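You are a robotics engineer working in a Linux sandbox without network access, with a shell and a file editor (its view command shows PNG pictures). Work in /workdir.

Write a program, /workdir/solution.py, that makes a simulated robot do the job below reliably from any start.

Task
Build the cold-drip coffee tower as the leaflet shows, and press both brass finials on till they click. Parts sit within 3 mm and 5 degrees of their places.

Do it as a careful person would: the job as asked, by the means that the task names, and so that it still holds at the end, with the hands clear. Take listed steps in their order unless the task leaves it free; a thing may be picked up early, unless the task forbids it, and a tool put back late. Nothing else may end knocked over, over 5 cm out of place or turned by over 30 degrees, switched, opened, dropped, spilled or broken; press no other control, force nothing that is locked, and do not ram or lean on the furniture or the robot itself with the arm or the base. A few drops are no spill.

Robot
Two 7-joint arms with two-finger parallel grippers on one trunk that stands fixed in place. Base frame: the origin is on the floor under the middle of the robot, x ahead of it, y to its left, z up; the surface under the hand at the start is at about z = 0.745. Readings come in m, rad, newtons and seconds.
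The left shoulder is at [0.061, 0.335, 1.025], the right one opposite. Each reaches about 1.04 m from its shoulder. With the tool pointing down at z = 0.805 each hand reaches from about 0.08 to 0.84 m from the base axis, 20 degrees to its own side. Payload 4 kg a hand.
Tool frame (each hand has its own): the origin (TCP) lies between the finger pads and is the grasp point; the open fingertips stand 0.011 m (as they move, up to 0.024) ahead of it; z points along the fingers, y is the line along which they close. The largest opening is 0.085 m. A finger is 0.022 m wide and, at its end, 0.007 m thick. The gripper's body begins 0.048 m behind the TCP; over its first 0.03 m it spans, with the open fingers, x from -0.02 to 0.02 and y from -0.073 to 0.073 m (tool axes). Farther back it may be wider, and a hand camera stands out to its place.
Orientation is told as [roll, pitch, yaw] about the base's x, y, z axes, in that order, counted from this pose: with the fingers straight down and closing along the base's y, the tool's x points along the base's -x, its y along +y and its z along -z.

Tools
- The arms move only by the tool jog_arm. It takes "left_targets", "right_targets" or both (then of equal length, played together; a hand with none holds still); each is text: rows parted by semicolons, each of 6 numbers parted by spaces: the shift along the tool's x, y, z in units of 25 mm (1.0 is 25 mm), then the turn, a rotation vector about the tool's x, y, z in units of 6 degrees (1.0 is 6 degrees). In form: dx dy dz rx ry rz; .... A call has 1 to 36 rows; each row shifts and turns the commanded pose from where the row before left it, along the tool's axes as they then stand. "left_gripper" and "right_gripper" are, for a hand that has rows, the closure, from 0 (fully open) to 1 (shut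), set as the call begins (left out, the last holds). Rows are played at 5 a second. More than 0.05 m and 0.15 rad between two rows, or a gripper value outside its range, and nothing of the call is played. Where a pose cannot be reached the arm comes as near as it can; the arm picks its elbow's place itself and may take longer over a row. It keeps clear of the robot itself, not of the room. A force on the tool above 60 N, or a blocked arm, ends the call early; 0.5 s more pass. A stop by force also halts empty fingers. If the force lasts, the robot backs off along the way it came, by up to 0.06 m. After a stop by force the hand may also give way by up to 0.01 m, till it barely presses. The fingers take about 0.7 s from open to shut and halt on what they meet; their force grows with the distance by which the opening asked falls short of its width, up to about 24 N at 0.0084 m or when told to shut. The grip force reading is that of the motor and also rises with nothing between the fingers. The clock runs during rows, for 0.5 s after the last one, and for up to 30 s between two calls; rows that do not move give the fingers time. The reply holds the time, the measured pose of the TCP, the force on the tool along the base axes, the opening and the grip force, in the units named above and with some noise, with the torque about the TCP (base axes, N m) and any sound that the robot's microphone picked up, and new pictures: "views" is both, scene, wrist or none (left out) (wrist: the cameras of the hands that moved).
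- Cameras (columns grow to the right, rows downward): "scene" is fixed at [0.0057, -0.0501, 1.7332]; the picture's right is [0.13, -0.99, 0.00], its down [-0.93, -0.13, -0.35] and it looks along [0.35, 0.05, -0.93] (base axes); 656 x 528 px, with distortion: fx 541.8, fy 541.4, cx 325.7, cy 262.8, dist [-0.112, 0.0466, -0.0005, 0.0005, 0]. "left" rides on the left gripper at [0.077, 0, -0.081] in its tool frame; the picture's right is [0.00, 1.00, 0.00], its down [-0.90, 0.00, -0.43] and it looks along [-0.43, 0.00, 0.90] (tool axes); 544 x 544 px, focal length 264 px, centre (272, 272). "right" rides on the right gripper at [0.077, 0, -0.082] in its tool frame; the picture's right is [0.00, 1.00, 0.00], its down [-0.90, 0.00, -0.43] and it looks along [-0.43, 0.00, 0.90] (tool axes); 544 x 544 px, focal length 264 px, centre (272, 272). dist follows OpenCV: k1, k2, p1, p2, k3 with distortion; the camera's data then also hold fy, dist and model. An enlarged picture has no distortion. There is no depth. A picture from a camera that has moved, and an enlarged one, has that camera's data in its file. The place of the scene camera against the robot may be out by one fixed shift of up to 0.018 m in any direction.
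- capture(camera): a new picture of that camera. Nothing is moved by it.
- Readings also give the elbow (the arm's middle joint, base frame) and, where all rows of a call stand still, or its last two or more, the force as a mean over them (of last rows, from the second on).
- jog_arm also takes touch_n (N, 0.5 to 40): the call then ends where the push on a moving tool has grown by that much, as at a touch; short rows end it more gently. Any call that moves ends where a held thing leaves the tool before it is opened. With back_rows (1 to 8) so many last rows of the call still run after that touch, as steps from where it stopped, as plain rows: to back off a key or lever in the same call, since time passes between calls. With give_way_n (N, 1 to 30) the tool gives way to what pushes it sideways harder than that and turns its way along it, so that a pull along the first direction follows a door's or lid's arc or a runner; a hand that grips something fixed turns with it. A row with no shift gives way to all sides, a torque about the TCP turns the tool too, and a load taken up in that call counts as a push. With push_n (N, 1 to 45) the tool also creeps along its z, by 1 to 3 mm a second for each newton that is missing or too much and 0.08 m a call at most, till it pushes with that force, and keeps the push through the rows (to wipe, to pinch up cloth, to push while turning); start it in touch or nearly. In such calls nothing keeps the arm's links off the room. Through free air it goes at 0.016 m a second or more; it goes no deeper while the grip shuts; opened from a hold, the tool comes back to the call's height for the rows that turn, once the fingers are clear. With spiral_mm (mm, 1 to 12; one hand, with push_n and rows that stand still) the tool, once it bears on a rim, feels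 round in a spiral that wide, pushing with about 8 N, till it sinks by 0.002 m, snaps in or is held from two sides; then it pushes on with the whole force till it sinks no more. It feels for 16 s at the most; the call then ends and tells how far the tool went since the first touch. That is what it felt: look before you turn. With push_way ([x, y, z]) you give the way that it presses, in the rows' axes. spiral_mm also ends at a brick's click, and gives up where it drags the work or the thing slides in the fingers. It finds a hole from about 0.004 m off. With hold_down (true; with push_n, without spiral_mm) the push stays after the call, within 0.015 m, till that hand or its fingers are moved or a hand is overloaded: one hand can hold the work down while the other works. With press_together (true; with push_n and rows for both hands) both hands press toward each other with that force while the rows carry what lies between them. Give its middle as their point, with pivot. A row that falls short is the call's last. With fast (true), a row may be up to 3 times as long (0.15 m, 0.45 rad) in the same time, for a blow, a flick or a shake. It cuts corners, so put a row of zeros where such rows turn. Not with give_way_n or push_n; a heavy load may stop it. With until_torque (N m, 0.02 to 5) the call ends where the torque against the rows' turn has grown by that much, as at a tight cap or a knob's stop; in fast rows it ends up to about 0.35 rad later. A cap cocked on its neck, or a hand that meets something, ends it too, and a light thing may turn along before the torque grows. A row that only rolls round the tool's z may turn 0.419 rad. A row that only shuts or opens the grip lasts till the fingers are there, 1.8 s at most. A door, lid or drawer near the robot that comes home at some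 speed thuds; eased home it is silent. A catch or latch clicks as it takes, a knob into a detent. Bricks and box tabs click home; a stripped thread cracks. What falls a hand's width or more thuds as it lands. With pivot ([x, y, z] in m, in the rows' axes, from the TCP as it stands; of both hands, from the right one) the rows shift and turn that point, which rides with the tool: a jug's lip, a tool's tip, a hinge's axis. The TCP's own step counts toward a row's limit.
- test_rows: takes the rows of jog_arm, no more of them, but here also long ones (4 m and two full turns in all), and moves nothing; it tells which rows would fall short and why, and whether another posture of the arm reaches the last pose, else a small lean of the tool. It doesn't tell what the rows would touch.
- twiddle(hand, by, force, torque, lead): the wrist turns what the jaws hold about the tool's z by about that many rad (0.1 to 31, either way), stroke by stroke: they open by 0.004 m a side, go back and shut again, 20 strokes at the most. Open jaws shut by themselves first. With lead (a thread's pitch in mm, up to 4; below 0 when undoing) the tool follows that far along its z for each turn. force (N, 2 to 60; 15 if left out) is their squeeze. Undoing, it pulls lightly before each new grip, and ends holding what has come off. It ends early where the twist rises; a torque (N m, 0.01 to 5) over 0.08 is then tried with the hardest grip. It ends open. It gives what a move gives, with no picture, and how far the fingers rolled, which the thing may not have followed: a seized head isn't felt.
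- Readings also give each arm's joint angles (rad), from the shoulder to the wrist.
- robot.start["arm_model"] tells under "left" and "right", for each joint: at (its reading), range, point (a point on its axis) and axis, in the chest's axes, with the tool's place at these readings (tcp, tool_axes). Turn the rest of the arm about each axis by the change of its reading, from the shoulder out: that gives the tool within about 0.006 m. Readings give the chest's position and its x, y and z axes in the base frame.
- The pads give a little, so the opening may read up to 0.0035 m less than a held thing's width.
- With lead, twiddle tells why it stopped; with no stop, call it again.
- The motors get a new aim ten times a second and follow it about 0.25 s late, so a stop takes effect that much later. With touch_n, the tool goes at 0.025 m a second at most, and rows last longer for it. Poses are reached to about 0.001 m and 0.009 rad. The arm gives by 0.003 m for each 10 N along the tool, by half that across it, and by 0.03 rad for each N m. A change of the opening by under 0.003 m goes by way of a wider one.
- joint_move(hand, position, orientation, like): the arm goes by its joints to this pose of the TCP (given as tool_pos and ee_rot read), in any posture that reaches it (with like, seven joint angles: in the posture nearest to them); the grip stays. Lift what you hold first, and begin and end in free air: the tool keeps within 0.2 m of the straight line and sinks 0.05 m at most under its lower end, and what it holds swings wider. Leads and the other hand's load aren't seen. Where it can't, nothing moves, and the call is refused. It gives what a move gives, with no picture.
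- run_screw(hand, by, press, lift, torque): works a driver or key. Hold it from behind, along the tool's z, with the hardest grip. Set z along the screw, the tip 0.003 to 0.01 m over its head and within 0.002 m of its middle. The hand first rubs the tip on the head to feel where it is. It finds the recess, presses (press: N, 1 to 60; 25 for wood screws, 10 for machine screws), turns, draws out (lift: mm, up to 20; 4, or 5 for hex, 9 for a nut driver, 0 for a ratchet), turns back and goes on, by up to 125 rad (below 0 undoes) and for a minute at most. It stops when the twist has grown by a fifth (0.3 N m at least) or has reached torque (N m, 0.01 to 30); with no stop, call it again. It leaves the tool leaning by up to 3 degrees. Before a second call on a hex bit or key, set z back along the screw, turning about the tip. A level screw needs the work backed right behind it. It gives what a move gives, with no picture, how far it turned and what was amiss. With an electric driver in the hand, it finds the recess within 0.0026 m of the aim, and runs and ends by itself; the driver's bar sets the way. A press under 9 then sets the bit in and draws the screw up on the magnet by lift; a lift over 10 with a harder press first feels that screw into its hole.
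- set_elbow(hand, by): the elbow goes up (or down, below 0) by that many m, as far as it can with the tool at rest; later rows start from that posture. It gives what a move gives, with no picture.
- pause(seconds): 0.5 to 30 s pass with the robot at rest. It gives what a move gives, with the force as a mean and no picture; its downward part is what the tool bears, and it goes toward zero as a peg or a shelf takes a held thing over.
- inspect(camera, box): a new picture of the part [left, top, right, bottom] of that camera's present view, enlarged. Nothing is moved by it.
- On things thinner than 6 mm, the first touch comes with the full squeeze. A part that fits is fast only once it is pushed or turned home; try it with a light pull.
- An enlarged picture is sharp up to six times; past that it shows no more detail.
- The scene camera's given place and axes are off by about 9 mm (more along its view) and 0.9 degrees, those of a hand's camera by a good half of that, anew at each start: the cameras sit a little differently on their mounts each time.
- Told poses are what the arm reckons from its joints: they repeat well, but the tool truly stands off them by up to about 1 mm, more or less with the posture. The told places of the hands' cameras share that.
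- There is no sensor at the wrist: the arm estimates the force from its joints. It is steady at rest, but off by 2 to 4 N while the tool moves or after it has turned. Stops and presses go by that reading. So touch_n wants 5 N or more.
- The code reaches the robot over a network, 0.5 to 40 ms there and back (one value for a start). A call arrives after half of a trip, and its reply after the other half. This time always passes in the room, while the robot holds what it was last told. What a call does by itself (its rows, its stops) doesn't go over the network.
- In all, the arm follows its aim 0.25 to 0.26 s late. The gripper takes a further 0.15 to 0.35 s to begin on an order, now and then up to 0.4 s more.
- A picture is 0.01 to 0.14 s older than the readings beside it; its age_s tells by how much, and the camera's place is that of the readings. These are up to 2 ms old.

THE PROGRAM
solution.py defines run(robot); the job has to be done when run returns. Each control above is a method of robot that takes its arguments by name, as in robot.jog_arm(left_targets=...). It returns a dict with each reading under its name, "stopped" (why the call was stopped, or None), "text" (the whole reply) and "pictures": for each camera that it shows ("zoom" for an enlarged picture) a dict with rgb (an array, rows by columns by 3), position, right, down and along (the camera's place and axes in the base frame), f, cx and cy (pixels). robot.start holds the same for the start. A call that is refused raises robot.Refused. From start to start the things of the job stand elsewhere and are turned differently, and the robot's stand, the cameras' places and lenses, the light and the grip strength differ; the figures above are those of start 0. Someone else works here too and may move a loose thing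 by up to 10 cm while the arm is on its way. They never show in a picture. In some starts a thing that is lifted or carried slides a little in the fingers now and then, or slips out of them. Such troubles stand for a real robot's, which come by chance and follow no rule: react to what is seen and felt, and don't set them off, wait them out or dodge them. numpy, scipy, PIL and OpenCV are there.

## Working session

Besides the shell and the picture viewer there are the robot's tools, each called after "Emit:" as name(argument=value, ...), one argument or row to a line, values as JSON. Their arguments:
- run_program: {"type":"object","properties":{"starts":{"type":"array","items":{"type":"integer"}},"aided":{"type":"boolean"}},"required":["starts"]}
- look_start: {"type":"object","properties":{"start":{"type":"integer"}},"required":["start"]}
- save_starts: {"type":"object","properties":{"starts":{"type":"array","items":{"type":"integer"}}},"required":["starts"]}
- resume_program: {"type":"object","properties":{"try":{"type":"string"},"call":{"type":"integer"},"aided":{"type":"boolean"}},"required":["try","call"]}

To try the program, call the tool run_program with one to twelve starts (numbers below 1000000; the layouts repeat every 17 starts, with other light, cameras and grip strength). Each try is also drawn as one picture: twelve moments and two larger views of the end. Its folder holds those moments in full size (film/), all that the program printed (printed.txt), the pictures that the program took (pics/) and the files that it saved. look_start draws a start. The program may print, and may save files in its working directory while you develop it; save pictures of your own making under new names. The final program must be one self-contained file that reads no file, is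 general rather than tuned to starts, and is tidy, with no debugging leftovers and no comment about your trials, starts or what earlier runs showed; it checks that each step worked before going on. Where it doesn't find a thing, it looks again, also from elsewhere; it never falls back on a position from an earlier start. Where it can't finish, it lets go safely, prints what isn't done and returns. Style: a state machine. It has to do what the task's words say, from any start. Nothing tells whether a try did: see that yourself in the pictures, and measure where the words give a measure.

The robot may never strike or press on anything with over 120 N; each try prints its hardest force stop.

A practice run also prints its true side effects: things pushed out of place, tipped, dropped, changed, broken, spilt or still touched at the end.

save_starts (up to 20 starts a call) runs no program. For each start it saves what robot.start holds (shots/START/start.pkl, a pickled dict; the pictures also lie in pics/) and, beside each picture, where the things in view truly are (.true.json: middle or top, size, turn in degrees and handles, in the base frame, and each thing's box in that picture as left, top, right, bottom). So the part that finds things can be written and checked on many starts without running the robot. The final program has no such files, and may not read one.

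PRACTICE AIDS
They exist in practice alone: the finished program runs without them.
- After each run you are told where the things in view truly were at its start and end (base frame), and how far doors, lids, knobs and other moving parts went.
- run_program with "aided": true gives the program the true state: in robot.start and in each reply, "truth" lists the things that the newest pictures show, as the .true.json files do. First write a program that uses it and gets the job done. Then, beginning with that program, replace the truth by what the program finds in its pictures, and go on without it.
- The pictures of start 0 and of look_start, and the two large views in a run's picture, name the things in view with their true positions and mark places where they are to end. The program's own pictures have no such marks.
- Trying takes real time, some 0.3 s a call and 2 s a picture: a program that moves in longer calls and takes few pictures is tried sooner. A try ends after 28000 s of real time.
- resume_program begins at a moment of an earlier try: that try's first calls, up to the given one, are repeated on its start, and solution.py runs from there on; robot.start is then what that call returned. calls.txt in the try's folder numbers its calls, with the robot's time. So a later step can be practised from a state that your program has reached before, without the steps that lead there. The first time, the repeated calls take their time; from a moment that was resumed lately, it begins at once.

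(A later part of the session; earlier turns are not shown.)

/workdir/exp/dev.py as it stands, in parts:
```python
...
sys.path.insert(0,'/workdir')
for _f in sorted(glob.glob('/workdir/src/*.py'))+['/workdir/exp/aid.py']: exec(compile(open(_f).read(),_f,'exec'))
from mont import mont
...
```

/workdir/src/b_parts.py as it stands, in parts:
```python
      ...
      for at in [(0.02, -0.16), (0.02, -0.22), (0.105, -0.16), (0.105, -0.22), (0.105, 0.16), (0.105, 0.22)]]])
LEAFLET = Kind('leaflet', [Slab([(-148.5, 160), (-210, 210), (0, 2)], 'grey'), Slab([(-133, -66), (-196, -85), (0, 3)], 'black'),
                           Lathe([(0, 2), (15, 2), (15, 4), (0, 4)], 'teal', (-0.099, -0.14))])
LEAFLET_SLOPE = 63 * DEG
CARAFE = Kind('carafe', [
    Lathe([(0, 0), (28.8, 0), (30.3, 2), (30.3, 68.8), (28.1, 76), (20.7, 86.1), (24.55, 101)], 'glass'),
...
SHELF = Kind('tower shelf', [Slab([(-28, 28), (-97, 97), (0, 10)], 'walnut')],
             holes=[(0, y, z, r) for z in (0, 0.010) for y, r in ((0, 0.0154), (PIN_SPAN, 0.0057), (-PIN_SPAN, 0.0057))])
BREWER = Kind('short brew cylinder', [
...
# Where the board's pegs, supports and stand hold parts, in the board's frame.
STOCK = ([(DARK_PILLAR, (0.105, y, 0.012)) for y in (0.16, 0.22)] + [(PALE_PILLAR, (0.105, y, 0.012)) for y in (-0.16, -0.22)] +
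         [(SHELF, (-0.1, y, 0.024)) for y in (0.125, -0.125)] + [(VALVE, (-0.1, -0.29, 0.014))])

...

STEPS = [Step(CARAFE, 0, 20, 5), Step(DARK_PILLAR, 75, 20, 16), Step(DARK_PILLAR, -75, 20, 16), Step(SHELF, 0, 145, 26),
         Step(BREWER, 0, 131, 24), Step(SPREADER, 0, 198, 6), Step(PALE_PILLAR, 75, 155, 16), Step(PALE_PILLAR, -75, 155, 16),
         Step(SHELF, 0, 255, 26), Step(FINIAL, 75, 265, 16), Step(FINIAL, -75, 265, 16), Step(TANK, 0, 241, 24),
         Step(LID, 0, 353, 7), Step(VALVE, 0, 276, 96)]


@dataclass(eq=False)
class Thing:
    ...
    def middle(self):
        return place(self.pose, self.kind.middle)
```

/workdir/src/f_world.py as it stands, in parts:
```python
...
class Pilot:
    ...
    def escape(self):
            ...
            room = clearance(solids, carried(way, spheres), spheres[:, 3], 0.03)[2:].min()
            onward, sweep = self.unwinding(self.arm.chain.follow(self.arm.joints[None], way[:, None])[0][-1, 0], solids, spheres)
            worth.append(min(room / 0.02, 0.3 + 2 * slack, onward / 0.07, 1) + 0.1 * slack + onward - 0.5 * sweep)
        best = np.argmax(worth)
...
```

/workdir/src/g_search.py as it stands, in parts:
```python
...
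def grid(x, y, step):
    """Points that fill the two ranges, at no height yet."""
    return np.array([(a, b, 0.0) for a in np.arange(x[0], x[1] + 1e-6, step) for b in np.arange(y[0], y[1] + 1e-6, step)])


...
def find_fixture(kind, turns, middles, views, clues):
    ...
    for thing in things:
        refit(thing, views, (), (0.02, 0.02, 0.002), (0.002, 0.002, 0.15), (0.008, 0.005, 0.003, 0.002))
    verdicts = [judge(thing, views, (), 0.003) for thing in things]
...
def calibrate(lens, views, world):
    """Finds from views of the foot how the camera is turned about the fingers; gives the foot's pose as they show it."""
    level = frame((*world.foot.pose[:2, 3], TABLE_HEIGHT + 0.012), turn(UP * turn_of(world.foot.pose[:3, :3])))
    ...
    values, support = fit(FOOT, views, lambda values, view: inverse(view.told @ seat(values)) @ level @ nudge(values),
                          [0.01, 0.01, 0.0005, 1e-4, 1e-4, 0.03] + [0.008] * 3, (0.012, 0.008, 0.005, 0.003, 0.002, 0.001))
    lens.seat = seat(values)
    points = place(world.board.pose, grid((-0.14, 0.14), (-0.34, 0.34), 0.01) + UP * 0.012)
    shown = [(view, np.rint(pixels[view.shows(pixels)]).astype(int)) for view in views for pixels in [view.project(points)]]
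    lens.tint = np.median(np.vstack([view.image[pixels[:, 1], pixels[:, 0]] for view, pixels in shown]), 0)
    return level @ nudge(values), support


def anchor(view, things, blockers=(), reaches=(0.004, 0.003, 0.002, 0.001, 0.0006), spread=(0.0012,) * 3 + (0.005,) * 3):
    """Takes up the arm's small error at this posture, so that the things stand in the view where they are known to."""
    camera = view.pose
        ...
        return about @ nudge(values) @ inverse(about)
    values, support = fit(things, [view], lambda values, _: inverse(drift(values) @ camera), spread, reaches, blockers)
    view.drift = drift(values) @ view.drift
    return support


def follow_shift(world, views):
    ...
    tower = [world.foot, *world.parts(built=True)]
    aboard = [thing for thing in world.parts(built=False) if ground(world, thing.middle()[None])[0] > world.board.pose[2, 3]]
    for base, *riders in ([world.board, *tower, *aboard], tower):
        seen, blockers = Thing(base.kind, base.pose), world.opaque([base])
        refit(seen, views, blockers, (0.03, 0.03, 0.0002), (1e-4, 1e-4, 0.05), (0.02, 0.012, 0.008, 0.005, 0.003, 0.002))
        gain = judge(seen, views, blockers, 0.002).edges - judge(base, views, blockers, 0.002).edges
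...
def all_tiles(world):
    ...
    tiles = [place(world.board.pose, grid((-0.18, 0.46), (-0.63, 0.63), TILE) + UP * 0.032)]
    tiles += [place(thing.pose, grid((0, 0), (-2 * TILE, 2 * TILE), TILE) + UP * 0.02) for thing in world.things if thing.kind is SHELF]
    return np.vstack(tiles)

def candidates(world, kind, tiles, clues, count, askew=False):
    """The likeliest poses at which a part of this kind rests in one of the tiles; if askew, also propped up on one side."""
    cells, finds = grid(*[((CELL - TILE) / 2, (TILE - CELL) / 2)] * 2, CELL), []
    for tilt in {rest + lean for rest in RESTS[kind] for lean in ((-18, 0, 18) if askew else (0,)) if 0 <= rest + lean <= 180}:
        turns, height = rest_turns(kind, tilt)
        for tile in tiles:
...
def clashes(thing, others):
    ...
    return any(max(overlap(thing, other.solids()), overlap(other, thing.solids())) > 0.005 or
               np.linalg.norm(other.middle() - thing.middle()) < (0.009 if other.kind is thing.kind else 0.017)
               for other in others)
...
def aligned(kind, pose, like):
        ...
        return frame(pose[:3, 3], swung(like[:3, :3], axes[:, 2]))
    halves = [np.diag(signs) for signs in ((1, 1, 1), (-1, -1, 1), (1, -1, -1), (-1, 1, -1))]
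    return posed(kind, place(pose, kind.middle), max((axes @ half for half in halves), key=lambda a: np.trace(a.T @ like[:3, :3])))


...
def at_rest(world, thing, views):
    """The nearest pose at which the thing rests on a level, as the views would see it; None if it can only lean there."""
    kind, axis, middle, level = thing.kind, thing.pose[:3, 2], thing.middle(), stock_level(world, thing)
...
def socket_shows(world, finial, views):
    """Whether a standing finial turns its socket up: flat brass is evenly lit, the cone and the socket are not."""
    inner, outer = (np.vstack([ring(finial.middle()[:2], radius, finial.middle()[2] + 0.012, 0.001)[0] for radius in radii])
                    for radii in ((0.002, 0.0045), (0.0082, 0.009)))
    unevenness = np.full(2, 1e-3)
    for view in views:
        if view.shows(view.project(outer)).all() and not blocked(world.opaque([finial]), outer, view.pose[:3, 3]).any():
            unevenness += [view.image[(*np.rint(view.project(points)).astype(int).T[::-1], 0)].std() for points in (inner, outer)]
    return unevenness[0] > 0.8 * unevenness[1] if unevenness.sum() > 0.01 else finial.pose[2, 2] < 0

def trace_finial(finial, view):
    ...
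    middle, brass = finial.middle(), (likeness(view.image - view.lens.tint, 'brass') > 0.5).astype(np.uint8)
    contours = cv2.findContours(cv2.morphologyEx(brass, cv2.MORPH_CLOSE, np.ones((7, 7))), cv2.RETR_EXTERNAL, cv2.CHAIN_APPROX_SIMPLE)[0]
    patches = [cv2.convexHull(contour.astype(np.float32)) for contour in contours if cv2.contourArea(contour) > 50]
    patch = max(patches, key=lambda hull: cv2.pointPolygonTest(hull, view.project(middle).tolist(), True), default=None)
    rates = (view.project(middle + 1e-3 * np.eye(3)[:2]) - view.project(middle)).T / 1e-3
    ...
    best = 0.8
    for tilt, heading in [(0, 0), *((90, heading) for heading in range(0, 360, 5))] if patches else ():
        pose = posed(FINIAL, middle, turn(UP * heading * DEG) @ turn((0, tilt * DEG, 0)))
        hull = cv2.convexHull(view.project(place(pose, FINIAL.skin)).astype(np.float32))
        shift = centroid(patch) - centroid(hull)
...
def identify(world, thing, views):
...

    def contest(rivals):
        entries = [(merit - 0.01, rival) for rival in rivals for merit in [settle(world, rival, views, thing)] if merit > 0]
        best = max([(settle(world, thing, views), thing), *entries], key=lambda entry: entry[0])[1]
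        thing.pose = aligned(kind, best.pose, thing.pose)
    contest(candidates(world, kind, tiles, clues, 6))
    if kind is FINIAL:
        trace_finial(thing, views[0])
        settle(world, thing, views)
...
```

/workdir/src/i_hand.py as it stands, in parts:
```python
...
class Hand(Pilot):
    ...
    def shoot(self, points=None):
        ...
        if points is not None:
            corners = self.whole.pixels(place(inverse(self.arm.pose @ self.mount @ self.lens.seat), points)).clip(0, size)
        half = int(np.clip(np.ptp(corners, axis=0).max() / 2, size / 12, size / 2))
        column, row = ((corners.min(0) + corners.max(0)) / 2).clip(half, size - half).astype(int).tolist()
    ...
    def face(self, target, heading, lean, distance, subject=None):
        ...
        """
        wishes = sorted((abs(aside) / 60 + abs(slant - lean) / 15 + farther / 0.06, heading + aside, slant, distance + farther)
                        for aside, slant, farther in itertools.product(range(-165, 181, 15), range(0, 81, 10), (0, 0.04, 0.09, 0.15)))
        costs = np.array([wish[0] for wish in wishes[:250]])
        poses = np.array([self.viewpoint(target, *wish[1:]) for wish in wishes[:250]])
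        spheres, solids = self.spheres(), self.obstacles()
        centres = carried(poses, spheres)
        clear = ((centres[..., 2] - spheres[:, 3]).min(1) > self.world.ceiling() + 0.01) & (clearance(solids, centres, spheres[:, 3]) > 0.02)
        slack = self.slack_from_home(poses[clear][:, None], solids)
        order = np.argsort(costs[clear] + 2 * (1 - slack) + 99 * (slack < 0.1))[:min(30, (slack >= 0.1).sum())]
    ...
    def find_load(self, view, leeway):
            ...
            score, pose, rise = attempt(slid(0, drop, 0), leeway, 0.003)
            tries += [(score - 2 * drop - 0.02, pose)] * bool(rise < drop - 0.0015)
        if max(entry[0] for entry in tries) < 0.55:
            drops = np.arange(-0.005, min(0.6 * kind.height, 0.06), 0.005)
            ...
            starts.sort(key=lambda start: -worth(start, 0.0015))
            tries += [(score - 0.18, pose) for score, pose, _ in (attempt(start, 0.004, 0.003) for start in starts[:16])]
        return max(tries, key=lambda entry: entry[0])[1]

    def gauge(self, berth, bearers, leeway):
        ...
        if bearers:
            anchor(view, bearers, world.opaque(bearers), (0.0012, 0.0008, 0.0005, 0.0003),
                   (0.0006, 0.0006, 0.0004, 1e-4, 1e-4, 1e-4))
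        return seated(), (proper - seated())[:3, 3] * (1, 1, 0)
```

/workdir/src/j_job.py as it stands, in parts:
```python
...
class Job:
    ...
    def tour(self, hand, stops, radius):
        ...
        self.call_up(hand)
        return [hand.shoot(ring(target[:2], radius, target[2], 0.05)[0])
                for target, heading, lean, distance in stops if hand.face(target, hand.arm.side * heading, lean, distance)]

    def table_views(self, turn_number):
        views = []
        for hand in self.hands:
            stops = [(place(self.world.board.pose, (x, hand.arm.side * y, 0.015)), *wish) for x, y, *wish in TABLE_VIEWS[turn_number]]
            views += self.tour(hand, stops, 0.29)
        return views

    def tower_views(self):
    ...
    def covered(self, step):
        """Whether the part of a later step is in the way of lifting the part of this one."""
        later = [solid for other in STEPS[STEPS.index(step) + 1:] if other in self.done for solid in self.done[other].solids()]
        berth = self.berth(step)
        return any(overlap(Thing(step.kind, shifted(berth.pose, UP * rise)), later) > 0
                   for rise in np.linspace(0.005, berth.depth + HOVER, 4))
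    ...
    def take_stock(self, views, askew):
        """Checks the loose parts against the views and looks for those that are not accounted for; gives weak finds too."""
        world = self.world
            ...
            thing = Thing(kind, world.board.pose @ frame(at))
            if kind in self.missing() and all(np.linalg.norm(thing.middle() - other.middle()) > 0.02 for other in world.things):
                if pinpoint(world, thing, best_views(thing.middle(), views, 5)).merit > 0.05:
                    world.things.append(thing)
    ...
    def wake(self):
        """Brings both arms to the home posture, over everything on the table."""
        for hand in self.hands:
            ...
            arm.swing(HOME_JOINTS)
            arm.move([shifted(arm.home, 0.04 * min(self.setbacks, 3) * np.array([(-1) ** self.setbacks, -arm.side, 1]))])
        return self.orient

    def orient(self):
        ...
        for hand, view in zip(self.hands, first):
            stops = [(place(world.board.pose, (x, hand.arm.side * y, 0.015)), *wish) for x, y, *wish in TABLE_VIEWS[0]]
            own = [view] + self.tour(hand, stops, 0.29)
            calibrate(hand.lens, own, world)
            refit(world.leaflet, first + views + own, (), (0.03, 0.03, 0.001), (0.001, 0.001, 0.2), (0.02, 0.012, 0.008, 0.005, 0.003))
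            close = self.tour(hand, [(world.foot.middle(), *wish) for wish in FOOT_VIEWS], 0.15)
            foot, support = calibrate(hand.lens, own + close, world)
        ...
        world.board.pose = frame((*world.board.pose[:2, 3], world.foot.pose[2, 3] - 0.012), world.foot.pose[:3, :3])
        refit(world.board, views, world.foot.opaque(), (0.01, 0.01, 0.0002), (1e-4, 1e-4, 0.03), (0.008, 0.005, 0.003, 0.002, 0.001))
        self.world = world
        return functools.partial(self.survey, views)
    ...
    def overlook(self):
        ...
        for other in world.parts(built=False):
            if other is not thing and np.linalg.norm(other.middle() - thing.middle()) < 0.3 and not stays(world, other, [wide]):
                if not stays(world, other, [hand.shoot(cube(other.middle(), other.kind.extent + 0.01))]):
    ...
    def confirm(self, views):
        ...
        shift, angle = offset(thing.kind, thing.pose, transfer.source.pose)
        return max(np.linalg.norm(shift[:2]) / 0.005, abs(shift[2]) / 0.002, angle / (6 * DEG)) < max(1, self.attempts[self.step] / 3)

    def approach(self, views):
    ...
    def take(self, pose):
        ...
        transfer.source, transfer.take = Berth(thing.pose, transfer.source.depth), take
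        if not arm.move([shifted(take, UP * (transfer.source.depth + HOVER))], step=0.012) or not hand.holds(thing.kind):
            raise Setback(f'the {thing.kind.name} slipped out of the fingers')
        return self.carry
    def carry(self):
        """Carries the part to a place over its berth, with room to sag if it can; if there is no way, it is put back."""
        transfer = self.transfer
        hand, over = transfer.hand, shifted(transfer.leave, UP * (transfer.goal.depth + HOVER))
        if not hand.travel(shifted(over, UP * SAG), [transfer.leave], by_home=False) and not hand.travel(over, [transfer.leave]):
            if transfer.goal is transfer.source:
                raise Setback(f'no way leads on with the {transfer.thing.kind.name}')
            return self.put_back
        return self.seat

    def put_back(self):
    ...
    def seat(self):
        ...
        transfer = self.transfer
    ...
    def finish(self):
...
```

```bash
cd /workdir; cp -r src src_pre_tidy; cat > /tmp/tidy.py <<'E'
def sub(f,a,b,n=1):
    f='/workdir/src/'+f
    s=open(f).read(); assert s.count(a)==n,(f,a,s.count(a)); open(f,'w').write(s.replace(a,b))
f='b_parts.py'
sub(f,'''LEAFLET = Kind('leaflet', [Slab([(-148.5, 160), (-210, 210), (0, 2)], 'grey'), Slab([(-133, -66), (-196, -85), (0, 3)], 'black'),
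                           Lathe([(0, 2), (15, 2), (15, 4), (0, 4)], 'teal', (-0.099, -0.14))])
''','''LEAFLET = Kind('leaflet', [
    Slab([(-148.5, 160), (-210, 210), (0, 2)], 'grey'), Slab([(-133, -66), (-196, -85), (0, 3)], 'black'),
    Lathe([(0, 2), (15, 2), (15, 4), (0, 4)], 'teal', (-0.099, -0.14))])
''')
sub(f,'''holes=[(0, y, z, r) for z in (0, 0.010) for y, r in ((0, 0.0154), (PIN_SPAN, 0.0057), (-PIN_SPAN, 0.0057))])''',
'''holes=[(0, y, z, radius) for z in (0, 0.010)
                    for y, radius in ((0, 0.0154), (PIN_SPAN, 0.0057), (-PIN_SPAN, 0.0057))])''')
sub(f,'''STOCK = ([(DARK_PILLAR, (0.105, y, 0.012)) for y in (0.16, 0.22)] + [(PALE_PILLAR, (0.105, y, 0.012)) for y in (-0.16, -0.22)] +
         [(SHELF, (-0.1, y, 0.024)) for y in (0.125, -0.125)] + [(VALVE, (-0.1, -0.29, 0.014))])''',
'''STOCK = [(DARK_PILLAR, (0.105, 0.16, 0.012)), (DARK_PILLAR, (0.105, 0.22, 0.012)),
         (PALE_PILLAR, (0.105, -0.16, 0.012)), (PALE_PILLAR, (0.105, -0.22, 0.012)),
         (SHELF, (-0.1, 0.125, 0.024)), (SHELF, (-0.1, -0.125, 0.024)), (VALVE, (-0.1, -0.29, 0.014))]''')
sub(f,'''STEPS = [Step(CARAFE, 0, 20, 5), Step(DARK_PILLAR, 75, 20, 16), Step(DARK_PILLAR, -75, 20, 16), Step(SHELF, 0, 145, 26),
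         Step(BREWER, 0, 131, 24), Step(SPREADER, 0, 198, 6), Step(PALE_PILLAR, 75, 155, 16), Step(PALE_PILLAR, -75, 155, 16),
         Step(SHELF, 0, 255, 26), Step(FINIAL, 75, 265, 16), Step(FINIAL, -75, 265, 16), Step(TANK, 0, 241, 24),
         Step(LID, 0, 353, 7), Step(VALVE, 0, 276, 96)]''',
'''STEPS = [Step(CARAFE, 0, 20, 5),
         Step(DARK_PILLAR, 75, 20, 16), Step(DARK_PILLAR, -75, 20, 16), Step(SHELF, 0, 145, 26),
         Step(BREWER, 0, 131, 24), Step(SPREADER, 0, 198, 6),
         Step(PALE_PILLAR, 75, 155, 16), Step(PALE_PILLAR, -75, 155, 16), Step(SHELF, 0, 255, 26),
         Step(FINIAL, 75, 265, 16), Step(FINIAL, -75, 265, 16),
         Step(TANK, 0, 241, 24), Step(LID, 0, 353, 7), Step(VALVE, 0, 276, 96)]''')
f='c_arm.py'
sub(f,'''        for share in np.linspace(0, 1, 4):
            body.append((0, *(knuckle + share * (crank - knuckle)), 0.014))
            y, z = (1 - share) * np.array([side * (half + 0.009), tip - 0.046]) + share * np.array([side * 0.013, -0.088])
            body += [(x, y, z, 0.008) for x in (-0.012, 0.012)]
''','''        inner_link = np.linspace((side * (half + 0.009), tip - 0.046), (side * 0.013, -0.088), 4)
        body += [(0, y, z, 0.014) for y, z in np.linspace(knuckle, crank, 4)]
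        body += [(x, y, z, 0.008) for y, z in inner_link for x in (-0.012, 0.012)]
''')
f='d_views.py'
sub(f,'''    def shows(self, pixels):''','''    def hull(self, points):
        """The convex outline that the points have in the picture."""
        return cv2.convexHull(self.project(points).clip(-3e3, 3e3).astype(np.float32))

    def values(self, points):
        """The picture's three channels where the points show."""
        column, row = np.rint(self.project(points)).astype(int).T
        return self.image[row, column]

    def shows(self, pixels):''')
f='e_detect.py'
sub(f,'''        size = 2 * round(reach * width) + 1
        widened = np.maximum(widened, share * cv2.dilate(layer, cv2.getStructuringElement(cv2.MORPH_ELLIPSE, (size, size))))
''','''        disc = cv2.getStructuringElement(cv2.MORPH_ELLIPSE, (2 * round(reach * width) + 1,) * 2)
        widened = np.maximum(widened, share * cv2.dilate(layer, disc))
''')
sub(f,'''        return cv2.warpAffine(layer, np.array([[1, 0, x], [0, 1, y]]), layer.shape[1::-1], borderMode=cv2.BORDER_REPLICATE)
''','''        shift = np.array([[1, 0, x], [0, 1, y]])
        return cv2.warpAffine(layer, shift, layer.shape[1::-1], borderMode=cv2.BORDER_REPLICATE)
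''')
sub(f,'''        excess = np.maximum(slope - np.minimum(moved(slope, 3 * x, 3 * y), moved(slope, -3 * x, -3 * y)) - view.noise, 0)
''','''        flank = np.minimum(moved(slope, 3 * x, 3 * y), moved(slope, -3 * x, -3 * y))
        excess = np.maximum(slope - flank - view.noise, 0)
''')
sub(f,'''cv2.fillConvexPoly(shown, cv2.convexHull(view.project(place(thing.pose, thing.kind.skin)).clip(-3e3, 3e3).astype(np.int32)), 0)''',
'''cv2.fillConvexPoly(shown, view.hull(place(thing.pose, thing.kind.skin)).astype(np.int32), 0)''')
sub(f,'''"""Edge marks, their directions, colour marks and their layers, about the middle, for views every 10 degrees off the axis."""''',
'''"""For views every 10 degrees off a kind's axis: marks about its middle, the edges' directions, the colours."""''')
sub(f,'''        weights = np.r_[np.full(directions.shape[1], 0.65 / directions.shape[1]), np.full(COLOUR_MARKS, 0.35 / COLOUR_MARKS)]
        sums = values.reshape(-1, 2 * len(weights)).astype(np.float32) @ np.kron(weights[:, None], np.eye(2)).astype(np.float32)
        totals += sums.T.reshape(totals.shape)
''','''        counts = np.array([directions.shape[1], COLOUR_MARKS])
        weights = np.kron(np.repeat((0.65, 0.35) / counts, counts)[:, None], np.eye(2)).astype(np.float32)
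        totals += (values.reshape(-1, len(weights)).astype(np.float32) @ weights).T.reshape(totals.shape)
''')
sub(f,'''    middle, axes = thing.middle(), thing.pose[:3, :3]

    def pose(values):
        return posed(thing.kind, middle + values[:3], turn(values[3:]) @ axes)
    fits = [fit(thing.kind, views, lambda values, view: inverse(view.pose) @ pose(values),
                np.r_[np.broadcast_to(shift, 3), np.broadcast_to(swing, 3)], stages, blockers) for stages in (reaches, reaches[-2:])]
''','''    middle, axes = thing.middle(), thing.pose[:3, :3]
    spread = np.r_[np.broadcast_to(shift, 3), np.broadcast_to(swing, 3)]

    def pose(values):
        return posed(thing.kind, middle + values[:3], turn(values[3:]) @ axes)
    fits = [fit(thing.kind, views, lambda values, view: inverse(view.pose) @ pose(values), spread, stages, blockers)
            for stages in (reaches, reaches[-2:])]
''')
sub(f,'''    """How well the views bear out a thing: the shares of its edges and colours that show, and the edge length in view."""
    edges: float
    colours: float
    length: float
''','''    """How well the views bear out a thing: the shares of its edges and colours that are found, and that are in view."""
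    edges: float
    colours: float
''')
sub(f,'''        return self.edges - 0.36 - 0.2 * (1 - self.colours) - 0.4 * max(0.0, 0.6 - self.colours) - max(0.0, 0.4 - self.exposure)
''','''        off_colour = 0.2 * (1 - self.colours) + 0.4 * max(0.0, 0.6 - self.colours)
        return self.edges - 0.36 - off_colour - max(0.0, 0.4 - self.exposure)
''')
sub(f,'''    return Verdict(found.sum() / max(len(found), 1), hits / areas @ areas ** 0.4 / (areas ** 0.4).sum(),
                   len(found) * spacing / max(len(views), 1), len(found) / whole)
''','''    colours = hits / areas @ areas ** 0.4 / (areas ** 0.4).sum()
    return Verdict(found.sum() / max(len(found), 1), colours, len(found) / whole)
''')
sub(f,'''        pixels = view.project(points)
        seen = view.shows(pixels)
''','''        seen = view.shows(view.project(points))
''')
sub(f,'''            column, row = np.rint(pixels[these]).astype(int).T
            alike = likeness(view.image[row, column] - view.lens.tint, colour)
''','''            alike = likeness(view.values(points[these]) - view.lens.tint, colour)
''')
f='f_world.py'
sub(f,'''            onward, sweep = self.unwinding(self.arm.chain.follow(self.arm.joints[None], way[:, None])[0][-1, 0], solids, spheres)
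''','''            postures, _ = self.arm.chain.follow(self.arm.joints[None], way[:, None])
            onward, sweep = self.unwinding(postures[-1, 0], solids, spheres)
''')
f='g_search.py'
sub(f,'''    return np.array([(a, b, 0.0) for a in np.arange(x[0], x[1] + 1e-6, step) for b in np.arange(y[0], y[1] + 1e-6, step)])
''','''    return np.array(list(itertools.product(*[np.arange(low, high + 1e-6, step) for low, high in (x, y)], [0.0])))
''')
sub(f,'''"""Finds from views of the foot how the camera is turned about the fingers; gives the foot's pose as they show it."""''',
'''"""Finds from views of the foot how the camera is turned about the fingers; gives the foot's pose in them."""''')
sub(f,'''                          [0.01, 0.01, 0.0005, 1e-4, 1e-4, 0.03] + [0.008] * 3, (0.012, 0.008, 0.005, 0.003, 0.002, 0.001))
''','''                          [0.01, 0.01, 0.0005, 1e-4, 1e-4, 0.03] + [0.008] * 3, narrowing(0.012, 0.001))
''')
sub(f,'''    shown = [(view, np.rint(pixels[view.shows(pixels)]).astype(int)) for view in views for pixels in [view.project(points)]]
    lens.tint = np.median(np.vstack([view.image[pixels[:, 1], pixels[:, 0]] for view, pixels in shown]), 0)
''','''    lens.tint = np.median(np.vstack([view.values(points[view.shows(view.project(points))]) for view in views]), 0)
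''')
sub(f,'''def anchor(view, things, blockers=(), reaches=(0.004, 0.003, 0.002, 0.001, 0.0006), spread=(0.0012,) * 3 + (0.005,) * 3):
''','''def anchor(view, things, blockers=(), reaches=(0.004, 0.003, 0.002, 0.001, 0.0006), shift=0.0012, swing=0.005):
''')
sub(f,'''    values, support = fit(things, [view], lambda values, _: inverse(drift(values) @ camera), spread, reaches, blockers)
    view.drift = drift(values) @ view.drift
    return support
''','''    values, _ = fit(things, [view], lambda values, _: inverse(drift(values) @ camera), freedom(shift, swing),
                    reaches, blockers)
    view.drift = drift(values) @ view.drift
''')
sub(f,'''    aboard = [thing for thing in world.parts(built=False) if ground(world, thing.middle()[None])[0] > world.board.pose[2, 3]]
''','''    aboard = [thing for thing in world.parts(built=False)
              if ground(world, thing.middle()[None])[0] > world.board.pose[2, 3]]
''')
sub(f,'''(1e-4, 1e-4, 0.05), (0.02, 0.012, 0.008, 0.005, 0.003, 0.002))''','''(1e-4, 1e-4, 0.05), narrowing(0.02, 0.002))''')
sub(f,'''(0.008, 0.005, 0.003, 0.002))''','''narrowing(0.008, 0.002))''',2)
sub(f,'''    tiles += [place(thing.pose, grid((0, 0), (-2 * TILE, 2 * TILE), TILE) + UP * 0.02) for thing in world.things if thing.kind is SHELF]
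''','''    row = grid((0, 0), (-2 * TILE, 2 * TILE), TILE) + UP * 0.02
    tiles += [place(thing.pose, row) for thing in world.things if thing.kind is SHELF]
''')
sub(f,'''"""The likeliest poses at which a part of this kind rests in one of the tiles; if askew, also propped up on one side."""''',
'''"""The likeliest poses at which a part of this kind rests in one of the tiles; if askew, also propped up."""''')
sub(f,'''    for tilt in {rest + lean for rest in RESTS[kind] for lean in ((-18, 0, 18) if askew else (0,)) if 0 <= rest + lean <= 180}:
''','''    leans = (-18, 0, 18) if askew else (0,)
    for tilt in {rest + lean for rest in RESTS[kind] for lean in leans if 0 <= rest + lean <= 180}:
''')
sub(f,'''    halves = [np.diag(signs) for signs in ((1, 1, 1), (-1, -1, 1), (1, -1, -1), (-1, 1, -1))]
    return posed(kind, place(pose, kind.middle), max((axes @ half for half in halves), key=lambda a: np.trace(a.T @ like[:3, :3])))
''','''    twins = [axes * signs for signs in ((1, 1, 1), (-1, -1, 1), (1, -1, -1), (-1, 1, -1))]
    return posed(kind, place(pose, kind.middle), max(twins, key=lambda twin: np.trace(twin.T @ like[:3, :3])))
''')
sub(f,'''"""The nearest pose at which the thing rests on a level, as the views would see it; None if it can only lean there."""''',
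'''"""The nearest pose at which the thing rests on a level, as the views would see it; None if it can only lean."""''')
sub(f,'''    inner, outer = (np.vstack([ring(finial.middle()[:2], radius, finial.middle()[2] + 0.012, 0.001)[0] for radius in radii])
                    for radii in ((0.002, 0.0045), (0.0082, 0.009)))
    unevenness = np.full(2, 1e-3)
    for view in views:
        if view.shows(view.project(outer)).all() and not blocked(world.opaque([finial]), outer, view.pose[:3, 3]).any():
            unevenness += [view.image[(*np.rint(view.project(points)).astype(int).T[::-1], 0)].std() for points in (inner, outer)]
''','''    top, unevenness = finial.middle() + UP * 0.012, np.full(2, 1e-3)
    inner, outer = (np.vstack([ring(top[:2], radius, top[2], 0.001)[0] for radius in radii])
                    for radii in ((0.002, 0.0045), (0.0082, 0.009)))
    for view in views:
        if view.shows(view.project(outer)).all() and not blocked(world.opaque([finial]), outer, view.pose[:3, 3]).any():
            unevenness += [view.values(points)[:, 0].std() for points in (inner, outer)]
''')
sub(f,'''    contours = cv2.findContours(cv2.morphologyEx(brass, cv2.MORPH_CLOSE, np.ones((7, 7))), cv2.RETR_EXTERNAL, cv2.CHAIN_APPROX_SIMPLE)[0]
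    patches = [cv2.convexHull(contour.astype(np.float32)) for contour in contours if cv2.contourArea(contour) > 50]
    patch = max(patches, key''','''    brass = cv2.morphologyEx(brass, cv2.MORPH_CLOSE, np.ones((7, 7)))
    contours = cv2.findContours(brass, cv2.RETR_EXTERNAL, cv2.CHAIN_APPROX_SIMPLE)[0]
    blobs = [cv2.convexHull(contour.astype(np.float32)) for contour in contours if cv2.contourArea(contour) > 50]
    patch = max(blobs, key''')
sub(f,'''range(0, 360, 5))] if patches else ():''','''range(0, 360, 5))] if blobs else ():''')
sub(f,'''hull = cv2.convexHull(view.project(place(pose, FINIAL.skin)).astype(np.float32))''','''hull = view.hull(place(pose, FINIAL.skin))''')
sub(f,'''
    def contest(rivals):
        entries = [(merit - 0.01, rival) for rival in rivals for merit in [settle(world, rival, views, thing)] if merit > 0]
        best = max([(settle(world, thing, views), thing), *entries], key=lambda entry: entry[0])[1]
        thing.pose = aligned(kind, best.pose, thing.pose)
    contest(candidates(world, kind, tiles, clues, 6))
''','''    rivals = [(settle(world, rival, views, thing), rival) for rival in candidates(world, kind, tiles, clues, 6)]
    entries = [(settle(world, thing, views), thing)] + [(merit - 0.01, rival) for merit, rival in rivals if merit > 0]
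    thing.pose = aligned(kind, max(entries, key=lambda entry: entry[0])[1].pose, thing.pose)
''')
f='d_views.py'
sub(f,'''def fit(model, views''','''def freedom(shift, swing):
    """How far a fit may shift and turn a pose: along and about x, y and z; one number stands for all three."""
    return np.r_[np.broadcast_to(shift, 3), np.broadcast_to(swing, 3)]


def narrowing(widest, finest):
    """The reaches at which a fit looks for edges, one after the other."""
    return [reach for reach in (0.02, 0.012, 0.008, 0.005, 0.003, 0.002, 0.001) if finest <= reach <= widest]


def fit(model, views''')
f='e_detect.py'
sub(f,'''    middle, axes = thing.middle(), thing.pose[:3, :3]
    spread = np.r_[np.broadcast_to(shift, 3), np.broadcast_to(swing, 3)]
''','''    middle, axes, spread = thing.middle(), thing.pose[:3, :3], freedom(shift, swing)
''')
f='h_grasps.py'
sub(f,'''WAISTS = {CARAFE: Waist(60, 20, 66, 48, 55), DARK_PILLAR: Waist(24, 30, 125, 85, 55), PALE_PILLAR: Waist(24, 25, 100, 65, 55),
          SHELF: Waist(56, 0, 10, 5, 15), BREWER: Waist(52, 34, 74, 52, 45), SPREADER: Waist(14, 9, 22, 16, 30),
          FINIAL: Waist(22, 0, 20, 11, 30), TANK: Waist(60, 36, 119, 70, 60), LID: Waist(60, 7, 19, 13, 30),
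          VALVE: Waist(18, 96, 112, 104, 45)}''','''WAISTS = {CARAFE: Waist(60, 20, 66, 48, 55), SHELF: Waist(56, 0, 10, 5, 15),
          DARK_PILLAR: Waist(24, 30, 125, 85, 55), PALE_PILLAR: Waist(24, 25, 100, 65, 55),
          BREWER: Waist(52, 34, 74, 52, 45), SPREADER: Waist(14, 9, 22, 16, 30), FINIAL: Waist(22, 0, 20, 11, 30),
          TANK: Waist(60, 36, 119, 70, 60), LID: Waist(60, 7, 19, 13, 30), VALVE: Waist(18, 96, 112, 104, 45)}''')
sub(f,'''    heights = np.arange(waist.low - 4, waist.high + 5, 2) if span < 25 else np.linspace(waist.low + 12, waist.high - 12, 5)
''','''    if span < 25:
        heights, shallowness = np.arange(waist.low - 4, waist.high + 5, 2), 40
    else:
        heights, shallowness = np.linspace(waist.low + 12, waist.high - 12, 5), 120
''')
sub(f,'''(0.017 - depth) * (120 if span >= 25 else 40))''','''shallowness * (0.017 - depth))''')
sub(f,'''        costs = costs + 0.003 / room + 0.02 / np.maximum(clearance(self.solids, carried(tools, body), body[:, 3], 0.04), 0.004)
''','''        body_room = np.maximum(clearance(self.solids, carried(tools, body), body[:, 3], 0.04), 0.004)
        costs = costs + 0.003 / room + 0.02 / body_room
''')
sub(f,'''        if len(spots) < count and room[index] > thing.kind.extent + 0.015 and all(np.linalg.norm(points[index] - spot) > 0.1 for spot in spots):
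''','''        apart = all(np.linalg.norm(points[index] - spot) > 0.1 for spot in spots)
        if len(spots) < count and apart and room[index] > thing.kind.extent + 0.015:
''')
sub(f,'''                first = onward and cheapest_transfer([(start, site if start.pilot is hand else Site(start.pilot, thing, berth))
                                                      for start in sources], limit - onward.cost, barred)
''','''                pairs = ((start, site if start.pilot is hand else Site(start.pilot, thing, berth)) for start in sources)
                first = onward and cheapest_transfer(pairs, limit - onward.cost, barred)
''')
f='i_hand.py'
sub(f,'''            corners = self.whole.pixels(place(inverse(self.arm.pose @ self.mount @ self.lens.seat), points)).clip(0, size)
''','''            camera = self.arm.pose @ self.mount @ self.lens.seat
            corners = self.whole.pixels(place(inverse(camera), points)).clip(0, size)
''')
sub(f,'''        wishes = sorted((abs(aside) / 60 + abs(slant - lean) / 15 + farther / 0.06, heading + aside, slant, distance + farther)
                        for aside, slant, farther in itertools.product(range(-165, 181, 15), range(0, 81, 10), (0, 0.04, 0.09, 0.15)))
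        costs = np.array([wish[0] for wish in wishes[:250]])
        poses = np.array([self.viewpoint(target, *wish[1:]) for wish in wishes[:250]])
''','''        choices = itertools.product(range(-165, 181, 15), range(0, 81, 10), (0, 0.04, 0.09, 0.15))
        wishes = sorted((abs(aside) / 60 + abs(slant - lean) / 15 + back / 0.06, heading + aside, slant, back)
                        for aside, slant, back in choices)[:250]
        costs = np.array([wish[0] for wish in wishes])
        poses = np.array([self.viewpoint(target, toward, slant, distance + back) for _, toward, slant, back in wishes])
''')
sub(f,'''        clear = ((centres[..., 2] - spheres[:, 3]).min(1) > self.world.ceiling() + 0.01) & (clearance(solids, centres, spheres[:, 3]) > 0.02)
''','''        high = (centres[..., 2] - spheres[:, 3]).min(1) > self.world.ceiling() + 0.01
        clear = high & (clearance(solids, centres, spheres[:, 3]) > 0.02)
''')
sub(f,'''            tries += [(score - 0.18, pose) for score, pose, _ in (attempt(start, 0.004, 0.003) for start in starts[:16])]
''','''            for start in starts[:16]:
                score, pose, _ = attempt(start, 0.004, 0.003)
                tries.append((score - 0.18, pose))
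''')
sub(f,'''            tries += [(score - 2 * drop - 0.02, pose)] * bool(rise < drop - 0.0015)
''','''            if rise < drop - 0.0015:
                tries.append((score - 2 * drop - 0.02, pose))
''')
sub(f,'''            anchor(view, bearers, world.opaque(bearers), (0.0012, 0.0008, 0.0005, 0.0003),
                   (0.0006, 0.0006, 0.0004, 1e-4, 1e-4, 1e-4))
''','''            anchor(view, bearers, world.opaque(bearers), (0.0012, 0.0008, 0.0005, 0.0003), (6e-4, 6e-4, 4e-4), 1e-4)
''')
f='j_job.py'
sub(f,'''        return [hand.shoot(ring(target[:2], radius, target[2], 0.05)[0])
                for target, heading, lean, distance in stops if hand.face(target, hand.arm.side * heading, lean, distance)]

    def table_views(self, turn_number):
        views = []
        for hand in self.hands:
            stops = [(place(self.world.board.pose, (x, hand.arm.side * y, 0.015)), *wish) for x, y, *wish in TABLE_VIEWS[turn_number]]
            views += self.tour(hand, stops, 0.29)
        return views
''','''        return [hand.shoot(ring(target[:2], radius, target[2], 0.05)[0]) for target, heading, lean, distance in stops
                if hand.face(target, hand.arm.side * heading, lean, distance)]

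    def table_tour(self, hand, number):
        """This round's views of the hand's side of the table."""
        board, side = hand.world.board.pose, hand.arm.side
        return self.tour(hand, [(place(board, (x, side * y, 0.015)), *wish) for x, y, *wish in TABLE_VIEWS[number]], 0.29)

    def table_views(self, number):
        return [view for hand in self.hands for view in self.table_tour(hand, number)]
'''.replace('''        return self.tour(hand, [(place(board, (x, side * y, 0.015)), *wish) for x, y, *wish in TABLE_VIEWS[number]], 0.29)
''','''        stops = [(place(board, (x, side * y, 0.015)), *wish) for x, y, *wish in TABLE_VIEWS[number]]
        return self.tour(hand, stops, 0.29)
'''))
sub(f,'''        later = [solid for other in STEPS[STEPS.index(step) + 1:] if other in self.done for solid in self.done[other].solids()]
''','''        later = [solid for other in STEPS[STEPS.index(step) + 1:] if other in self.done
                 for solid in self.done[other].solids()]
''')
sub(f,'''"""Checks the loose parts against the views and looks for those that are not accounted for; gives weak finds too."""''',
'''"""Checks the loose parts against the views and looks for the missing ones; gives all finds, weak ones too."""''')
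sub(f,'''            if kind in self.missing() and all(np.linalg.norm(thing.middle() - other.middle()) > 0.02 for other in world.things):
''','''            if kind in self.missing() and all(thing.distance(other) > 0.02 for other in world.things):
''')
sub('b_parts.py','''        return place(self.pose, self.kind.middle)
''','''        return place(self.pose, self.kind.middle)

    def distance(self, other):
        return np.linalg.norm(self.middle() - other.middle())
''')
sub('g_search.py','''np.linalg.norm(other.middle() - thing.middle()) < (0.009''','''thing.distance(other) < (0.009''')
sub(f,'''            arm.move([shifted(arm.home, 0.04 * min(self.setbacks, 3) * np.array([(-1) ** self.setbacks, -arm.side, 1]))])
''','''            elsewhere = 0.04 * min(self.setbacks, 3) * np.array([(-1) ** self.setbacks, -arm.side, 1])
            arm.move([shifted(arm.home, elsewhere)])
''')
sub(f,'''"""Brings both arms to the home posture, over everything on the table."""''','''"""Brings both arms to the home posture, over everything on the table; after a setback, a little off it."""''')
sub(f,'''            stops = [(place(world.board.pose, (x, hand.arm.side * y, 0.015)), *wish) for x, y, *wish in TABLE_VIEWS[0]]
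            own = [view] + self.tour(hand, stops, 0.29)
''','''            own = [view] + self.table_tour(hand, 0)
''')
sub(f,'''(0.001, 0.001, 0.2), (0.02, 0.012, 0.008, 0.005, 0.003))''','''(0.001, 0.001, 0.2),
                  narrowing(0.02, 0.003))''')
sub(f,'''(1e-4, 1e-4, 0.03), (0.008, 0.005, 0.003, 0.002, 0.001))''','''(1e-4, 1e-4, 0.03),
              narrowing(0.008, 0.001))''')
sub(f,'''            if other is not thing and np.linalg.norm(other.middle() - thing.middle()) < 0.3 and not stays''','''            if other is not thing and thing.distance(other) < 0.3 and not stays''')
sub(f,'''        return max(np.linalg.norm(shift[:2]) / 0.005, abs(shift[2]) / 0.002, angle / (6 * DEG)) < max(1, self.attempts[self.step] / 3)
''','''        share = max(np.linalg.norm(shift[:2]) / 0.005, abs(shift[2]) / 0.002, angle / (6 * DEG))
        return share < max(1, self.attempts[self.step] / 3)
''')
sub(f,'''        if not arm.move([shifted(take, UP * (transfer.source.depth + HOVER))], step=0.012) or not hand.holds(thing.kind):
''','''        lifted = shifted(take, UP * (transfer.source.depth + HOVER))
        if not arm.move([lifted], step=0.012) or not hand.holds(thing.kind):
''')
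sub(f,'''"""Carries the part to a place over its berth, with room to sag if it can; if there is no way, it is put back."""''',
'''"""Carries the part to a place over its berth, with room to sag if it can; with no way there, it is put back."""''')
sub(f,'''        if not hand.travel(shifted(over, UP * SAG), [transfer.leave], by_home=False) and not hand.travel(over, [transfer.leave]):
            if transfer.goal is transfer.source:
                raise Setback(f'no way leads on with the {transfer.thing.kind.name}')
            return self.put_back
        return self.seat
''','''        if hand.travel(shifted(over, UP * SAG), [transfer.leave], by_home=False) or hand.travel(over, [transfer.leave]):
            return self.seat
        if transfer.goal is transfer.source:
            raise Setback(f'no way leads on with the {transfer.thing.kind.name}')
        return self.put_back
''')
sub(f,'''"""Lowers the part into its berth by sight and touch; where it catches, it is lifted and tried a little aside."""''',
'''"""Lowers the part into its berth by sight and touch; if it catches, it is lifted and tried a little aside."""''')
sub(f,'''        else:
            print('The tower is built and both finials clicked.' if self.verified else 'The tower is built, but not checked.')
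''','''        elif self.verified:
            print('The tower is built and both finials clicked.')
        else:
            print('All parts are put in, but the last look at the tower is not done.')
''')
E
python3 /tmp/tidy.py; awk 'length>120 {print FILENAME":"FNR": "$0}' src/*.py; grep -n "\.length\|anchor(" src/*.py exp/hooks.py exp/sim.py | cut -c1-150; cat exp/sim.py | head -120
```

```text
src/g_search.py:64:def anchor(view, things, blockers=(), reaches=(0.004, 0.003, 0.002, 0.001, 0.0006), shift=0.0012, swing=0.005):
src/i_hand.py:141:        anchor(view, firm, world.opaque([world.leaflet, *firm]))
src/i_hand.py:143:        anchor(view, world.fixtures(), load.opaque())
src/i_hand.py:145:            anchor(view, bearers, world.opaque(bearers), (0.0012, 0.0008, 0.0005, 0.0003), (6e-4, 6e-4, 4e-4), 1e-4)
src/j_job.py:83:            anchor(view, self.world.fixtures())
src/j_job.py:213:                anchor(view, self.world.fixtures(), self.world.opaque(self.world.fixtures()))
src/j_job.py:265:        anchor(wide, world.fixtures(), world.opaque(world.fixtures()))
src/j_job.py:412:        anchor(view, [other for other in world.fixtures() if other is not thing], thing.opaque())
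exec(open('/workdir/exp/dev.py').read())
from truthlib import truth
class Fake:
    class Refused(Exception): pass
    def __init__(s,i):
        s.start=pickle.load(open(f'/workdir/shots/{i}/start.pkl','rb')); st=s.start; s.t=0; s.calls=0
        s.ch={h:Chain(st['arm_model'][h],frame(st['chest position'],np.array(st['chest axes']).T)) for h in('left','right')}
        s.q={h:np.array(st[h+'_joint angles']) for h in s.ch}; s.aim={h:frame(st[h+'_tool_pos'],Rotation.from_euler('xyz',st[h+'_ee_rot']).as_matrix()@TOOL_DOWN) for h in s.ch}
        s.open={h:0.085 for h in s.ch}; s.width=0
    def reply(s):
        r=dict(stopped=None,text='',time_s=s.t); s.calls+=1
        for h in s.ch:
            T=s.ch[h].forward(s.q[h][None])[0][0]
            r.update({h+'_tool_pos':T[:3,3],h+'_ee_rot':Rotation.from_matrix(T[:3,:3]@TOOL_DOWN).as_euler('xyz'),h+'_joint angles':s.q[h],h+'_ft_force':[0,0,0],h+'_opening':s.open[h]})
        return r
    def poses(s,h,text):
        T=s.aim[h]; out=[]
        for row in text.split(';'):
            v=np.array(row.split(),float); T=T@frame(v[:3]*0.025,turn(v[3:]*6*DEG)); out.append(T)
        return out
    def jog_arm(s,**k):
        for h in s.ch:
            if h+'_targets' in k:
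                P=s.poses(h,k[h+'_targets']); q,res=s.ch[h].follow(s.q[h][None],np.array(P)[:,None]); s.q[h]=q[-1,0]; s.aim[h]=P[-1]; s.t+=0.2*len(P)+0.5
                if res.min()<-0.5: print('   SHORT',h)
            if h+'_gripper' in k: s.open[h]=0.085*(1-k[h+'_gripper']) or s.width
        return s.reply()
    def test_rows(s,**k): return dict(text='')
    def joint_move(s,hand,position,orientation,like):
        s.q[hand]=np.array(like); s.aim[hand]=s.ch[hand].forward(s.q[hand][None])[0][0]; s.t+=4; return s.reply()
def desc(t): return '%d/%d'%(np.degrees(np.arctan2(t[1,2]+1e-3*t[1,0],t[0,2]+1e-3*t[0,0])),np.degrees(np.arccos(np.clip(-t[2,2],-1,1))))
Hand.shoot=lambda s,p=None:None
anchor=lambda *a,**k:1
refit=lambda *a,**k:None
stays=lambda *a:True
follow_shift=lambda *a:None
misfit=lambda w,t,v,trusted:(0,t.pose)
Hand.gauge=lambda s,b,be,l:(aligned(s.load.kind,b.pose,s.arm.pose@s.hold)@inverse(s.hold),np.zeros(3))
EV=[]
_esc=Pilot.escape
def _e(s): EV.append('escape %s in %s from %s %s'%(s.arm.name,JOB.now,s.arm.aim[:3,3].round(2),desc(s.arm.aim))); _esc(s); EV.append('   onward %s q %s'%(terms(s),s.arm.joints.round(1)))
def terms(s):
    chain=s.arm.chain; joints=s.arm.joints; solids=s.obstacles(); spheres=s.spheres()
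    postures = joints + np.linspace(0, 1, 16)[:, None] * (HOME_JOINTS - joints)
    tools = chain.forward(postures)[0]
    stray = np.linalg.norm(tools[:, :3, 3] - between(tools[0], tools[-1], np.linspace(0, 1, 16))[:, :3, 3], axis=1)
    return np.round([clearance(solids, carried(tools, spheres), spheres[:, 3], 0.12).min(),clearance(solids, chain.links(postures), chain.LINK_RADII, 0.12).min() + 0.04,0.25 - stray.max(), tools[:, 2, 3].min() - tools[[0, -1], 2, 3].min() + 0.12],2)
Pilot.escape=_e
_face=Hand.face
def _f(s,*a):
    r=_face(s,*a)
    if not r: EV.append('no viewpoint %s %s'%(s.arm.name,JOB.now))
    return r
Hand.face=_f
class V: drift=np.eye(4)
Hand.shoot=lambda s,p=None:V()
class SimJob(Job):
    verbose=False
    def orient(s):
        s.world=s.given
        for h in s.hands: h.world=s.world
        s.table_views(0)
        for h in s.hands: s.tour(h,[(s.world.foot.middle(),*w) for w in FOOT_VIEWS],0.15)
        return s.plan
    def seat(s):
        t=s.transfer
        if t.hand.arm.aim[2,3]-t.leave[2,3]<t.goal.depth+HOVER+0.02: EV.append('low hover '+t.thing.kind.name)
        return Job.seat(s)
    def lower(s,seated,*a):
        s.transfer.hand.arm.move([seated]); return 0.0
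    def survey(s,v=()): return s.plan
    def confirm(s,v): return True
    def press(s,c): return s.release
    def plan(s):
        t0=time.time(); r=Job.plan(s); t=s.transfer
        if s.step and r!=s.finish:
            s.robot.width=WAISTS[t.thing.kind].width/1000
            line='%s %s %s %.1f %s>%s %s t%.0f'%(t.thing.kind.name.split()[-1],t.hand.arm.name[0],t.grasp.attitude,t.cost,desc(t.take),desc(t.leave),'' if s.bearers else 'DETOUR tilt %.0f'%np.degrees(angle_between(t.goal.pose[:3,2],UP)),time.time()-t0)
            if s.verbose: print('  ',line)
            elif t.cost>7 or not s.bearers or s.attempts[s.step]>1: EV.append(line)
        return r
    def run(s):
        state=s.wake
        while state:
            s.now=getattr(state,'func',state).__name__
            try: state=state()
            except Setback as e: EV.append('SETBACK %s'%e); return
def simulate(i,verbose=False,change=None):
    global JOB
    rb=Fake(i); JOB=SimJob(rb); JOB.given=true_world(truth(i)); JOB.verbose=verbose
    for t in JOB.given.things[:3]: t.built=False
    if change: change(JOB.given)
    EV.clear(); t0=time.time(); JOB.run()
    print('layout',i,'robot %.0f s'%rb.t,'calls',rb.calls,'cpu %.0f'%(time.time()-t0),'parts',len(JOB.given.things)-3)
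    for e in EV: print('    ',e)
if __name__=='__main__':
    for i in map(int,sys.argv[1:]): simulate(i,len(sys.argv)==2)
def staged(i,upto):
    """a job at layout i with the first steps built, arms at home"""
    global JOB
    rb=Fake(i); JOB=j=SimJob(rb); j.world=true_world(truth(i)); j.now='x'
    for t in j.world.things[:3]: t.built=False
    for h in j.hands: h.world=j.world; h.arm.swing(HOME_JOINTS)
    for st in STEPS[:upto]:
        t=[t for t in j.world.parts(False) if t.kind is st.kind][0]; t.pose=j.berth(st).pose; t.built=True; j.done[st]=t
    return j
def restaged(run, i, layout):
    """a sim job in the world of a saved shot"""
    global JOB
    S=Shots(run); rb=Fake(layout); JOB=j=SimJob(rb); j.world=S.world(i); j.now='x'
    for h in j.hands: h.world=j.world; h.arm.swing(HOME_JOINTS)
    for st in STEPS:
        t=[t for t in j.world.parts(True) if t.kind is st.kind and np.linalg.norm(t.pose[:3,3]-j.berth(st).pose[:3,3])<0.003]
        if t: j.done[st]=t[0]
    return j,S
```

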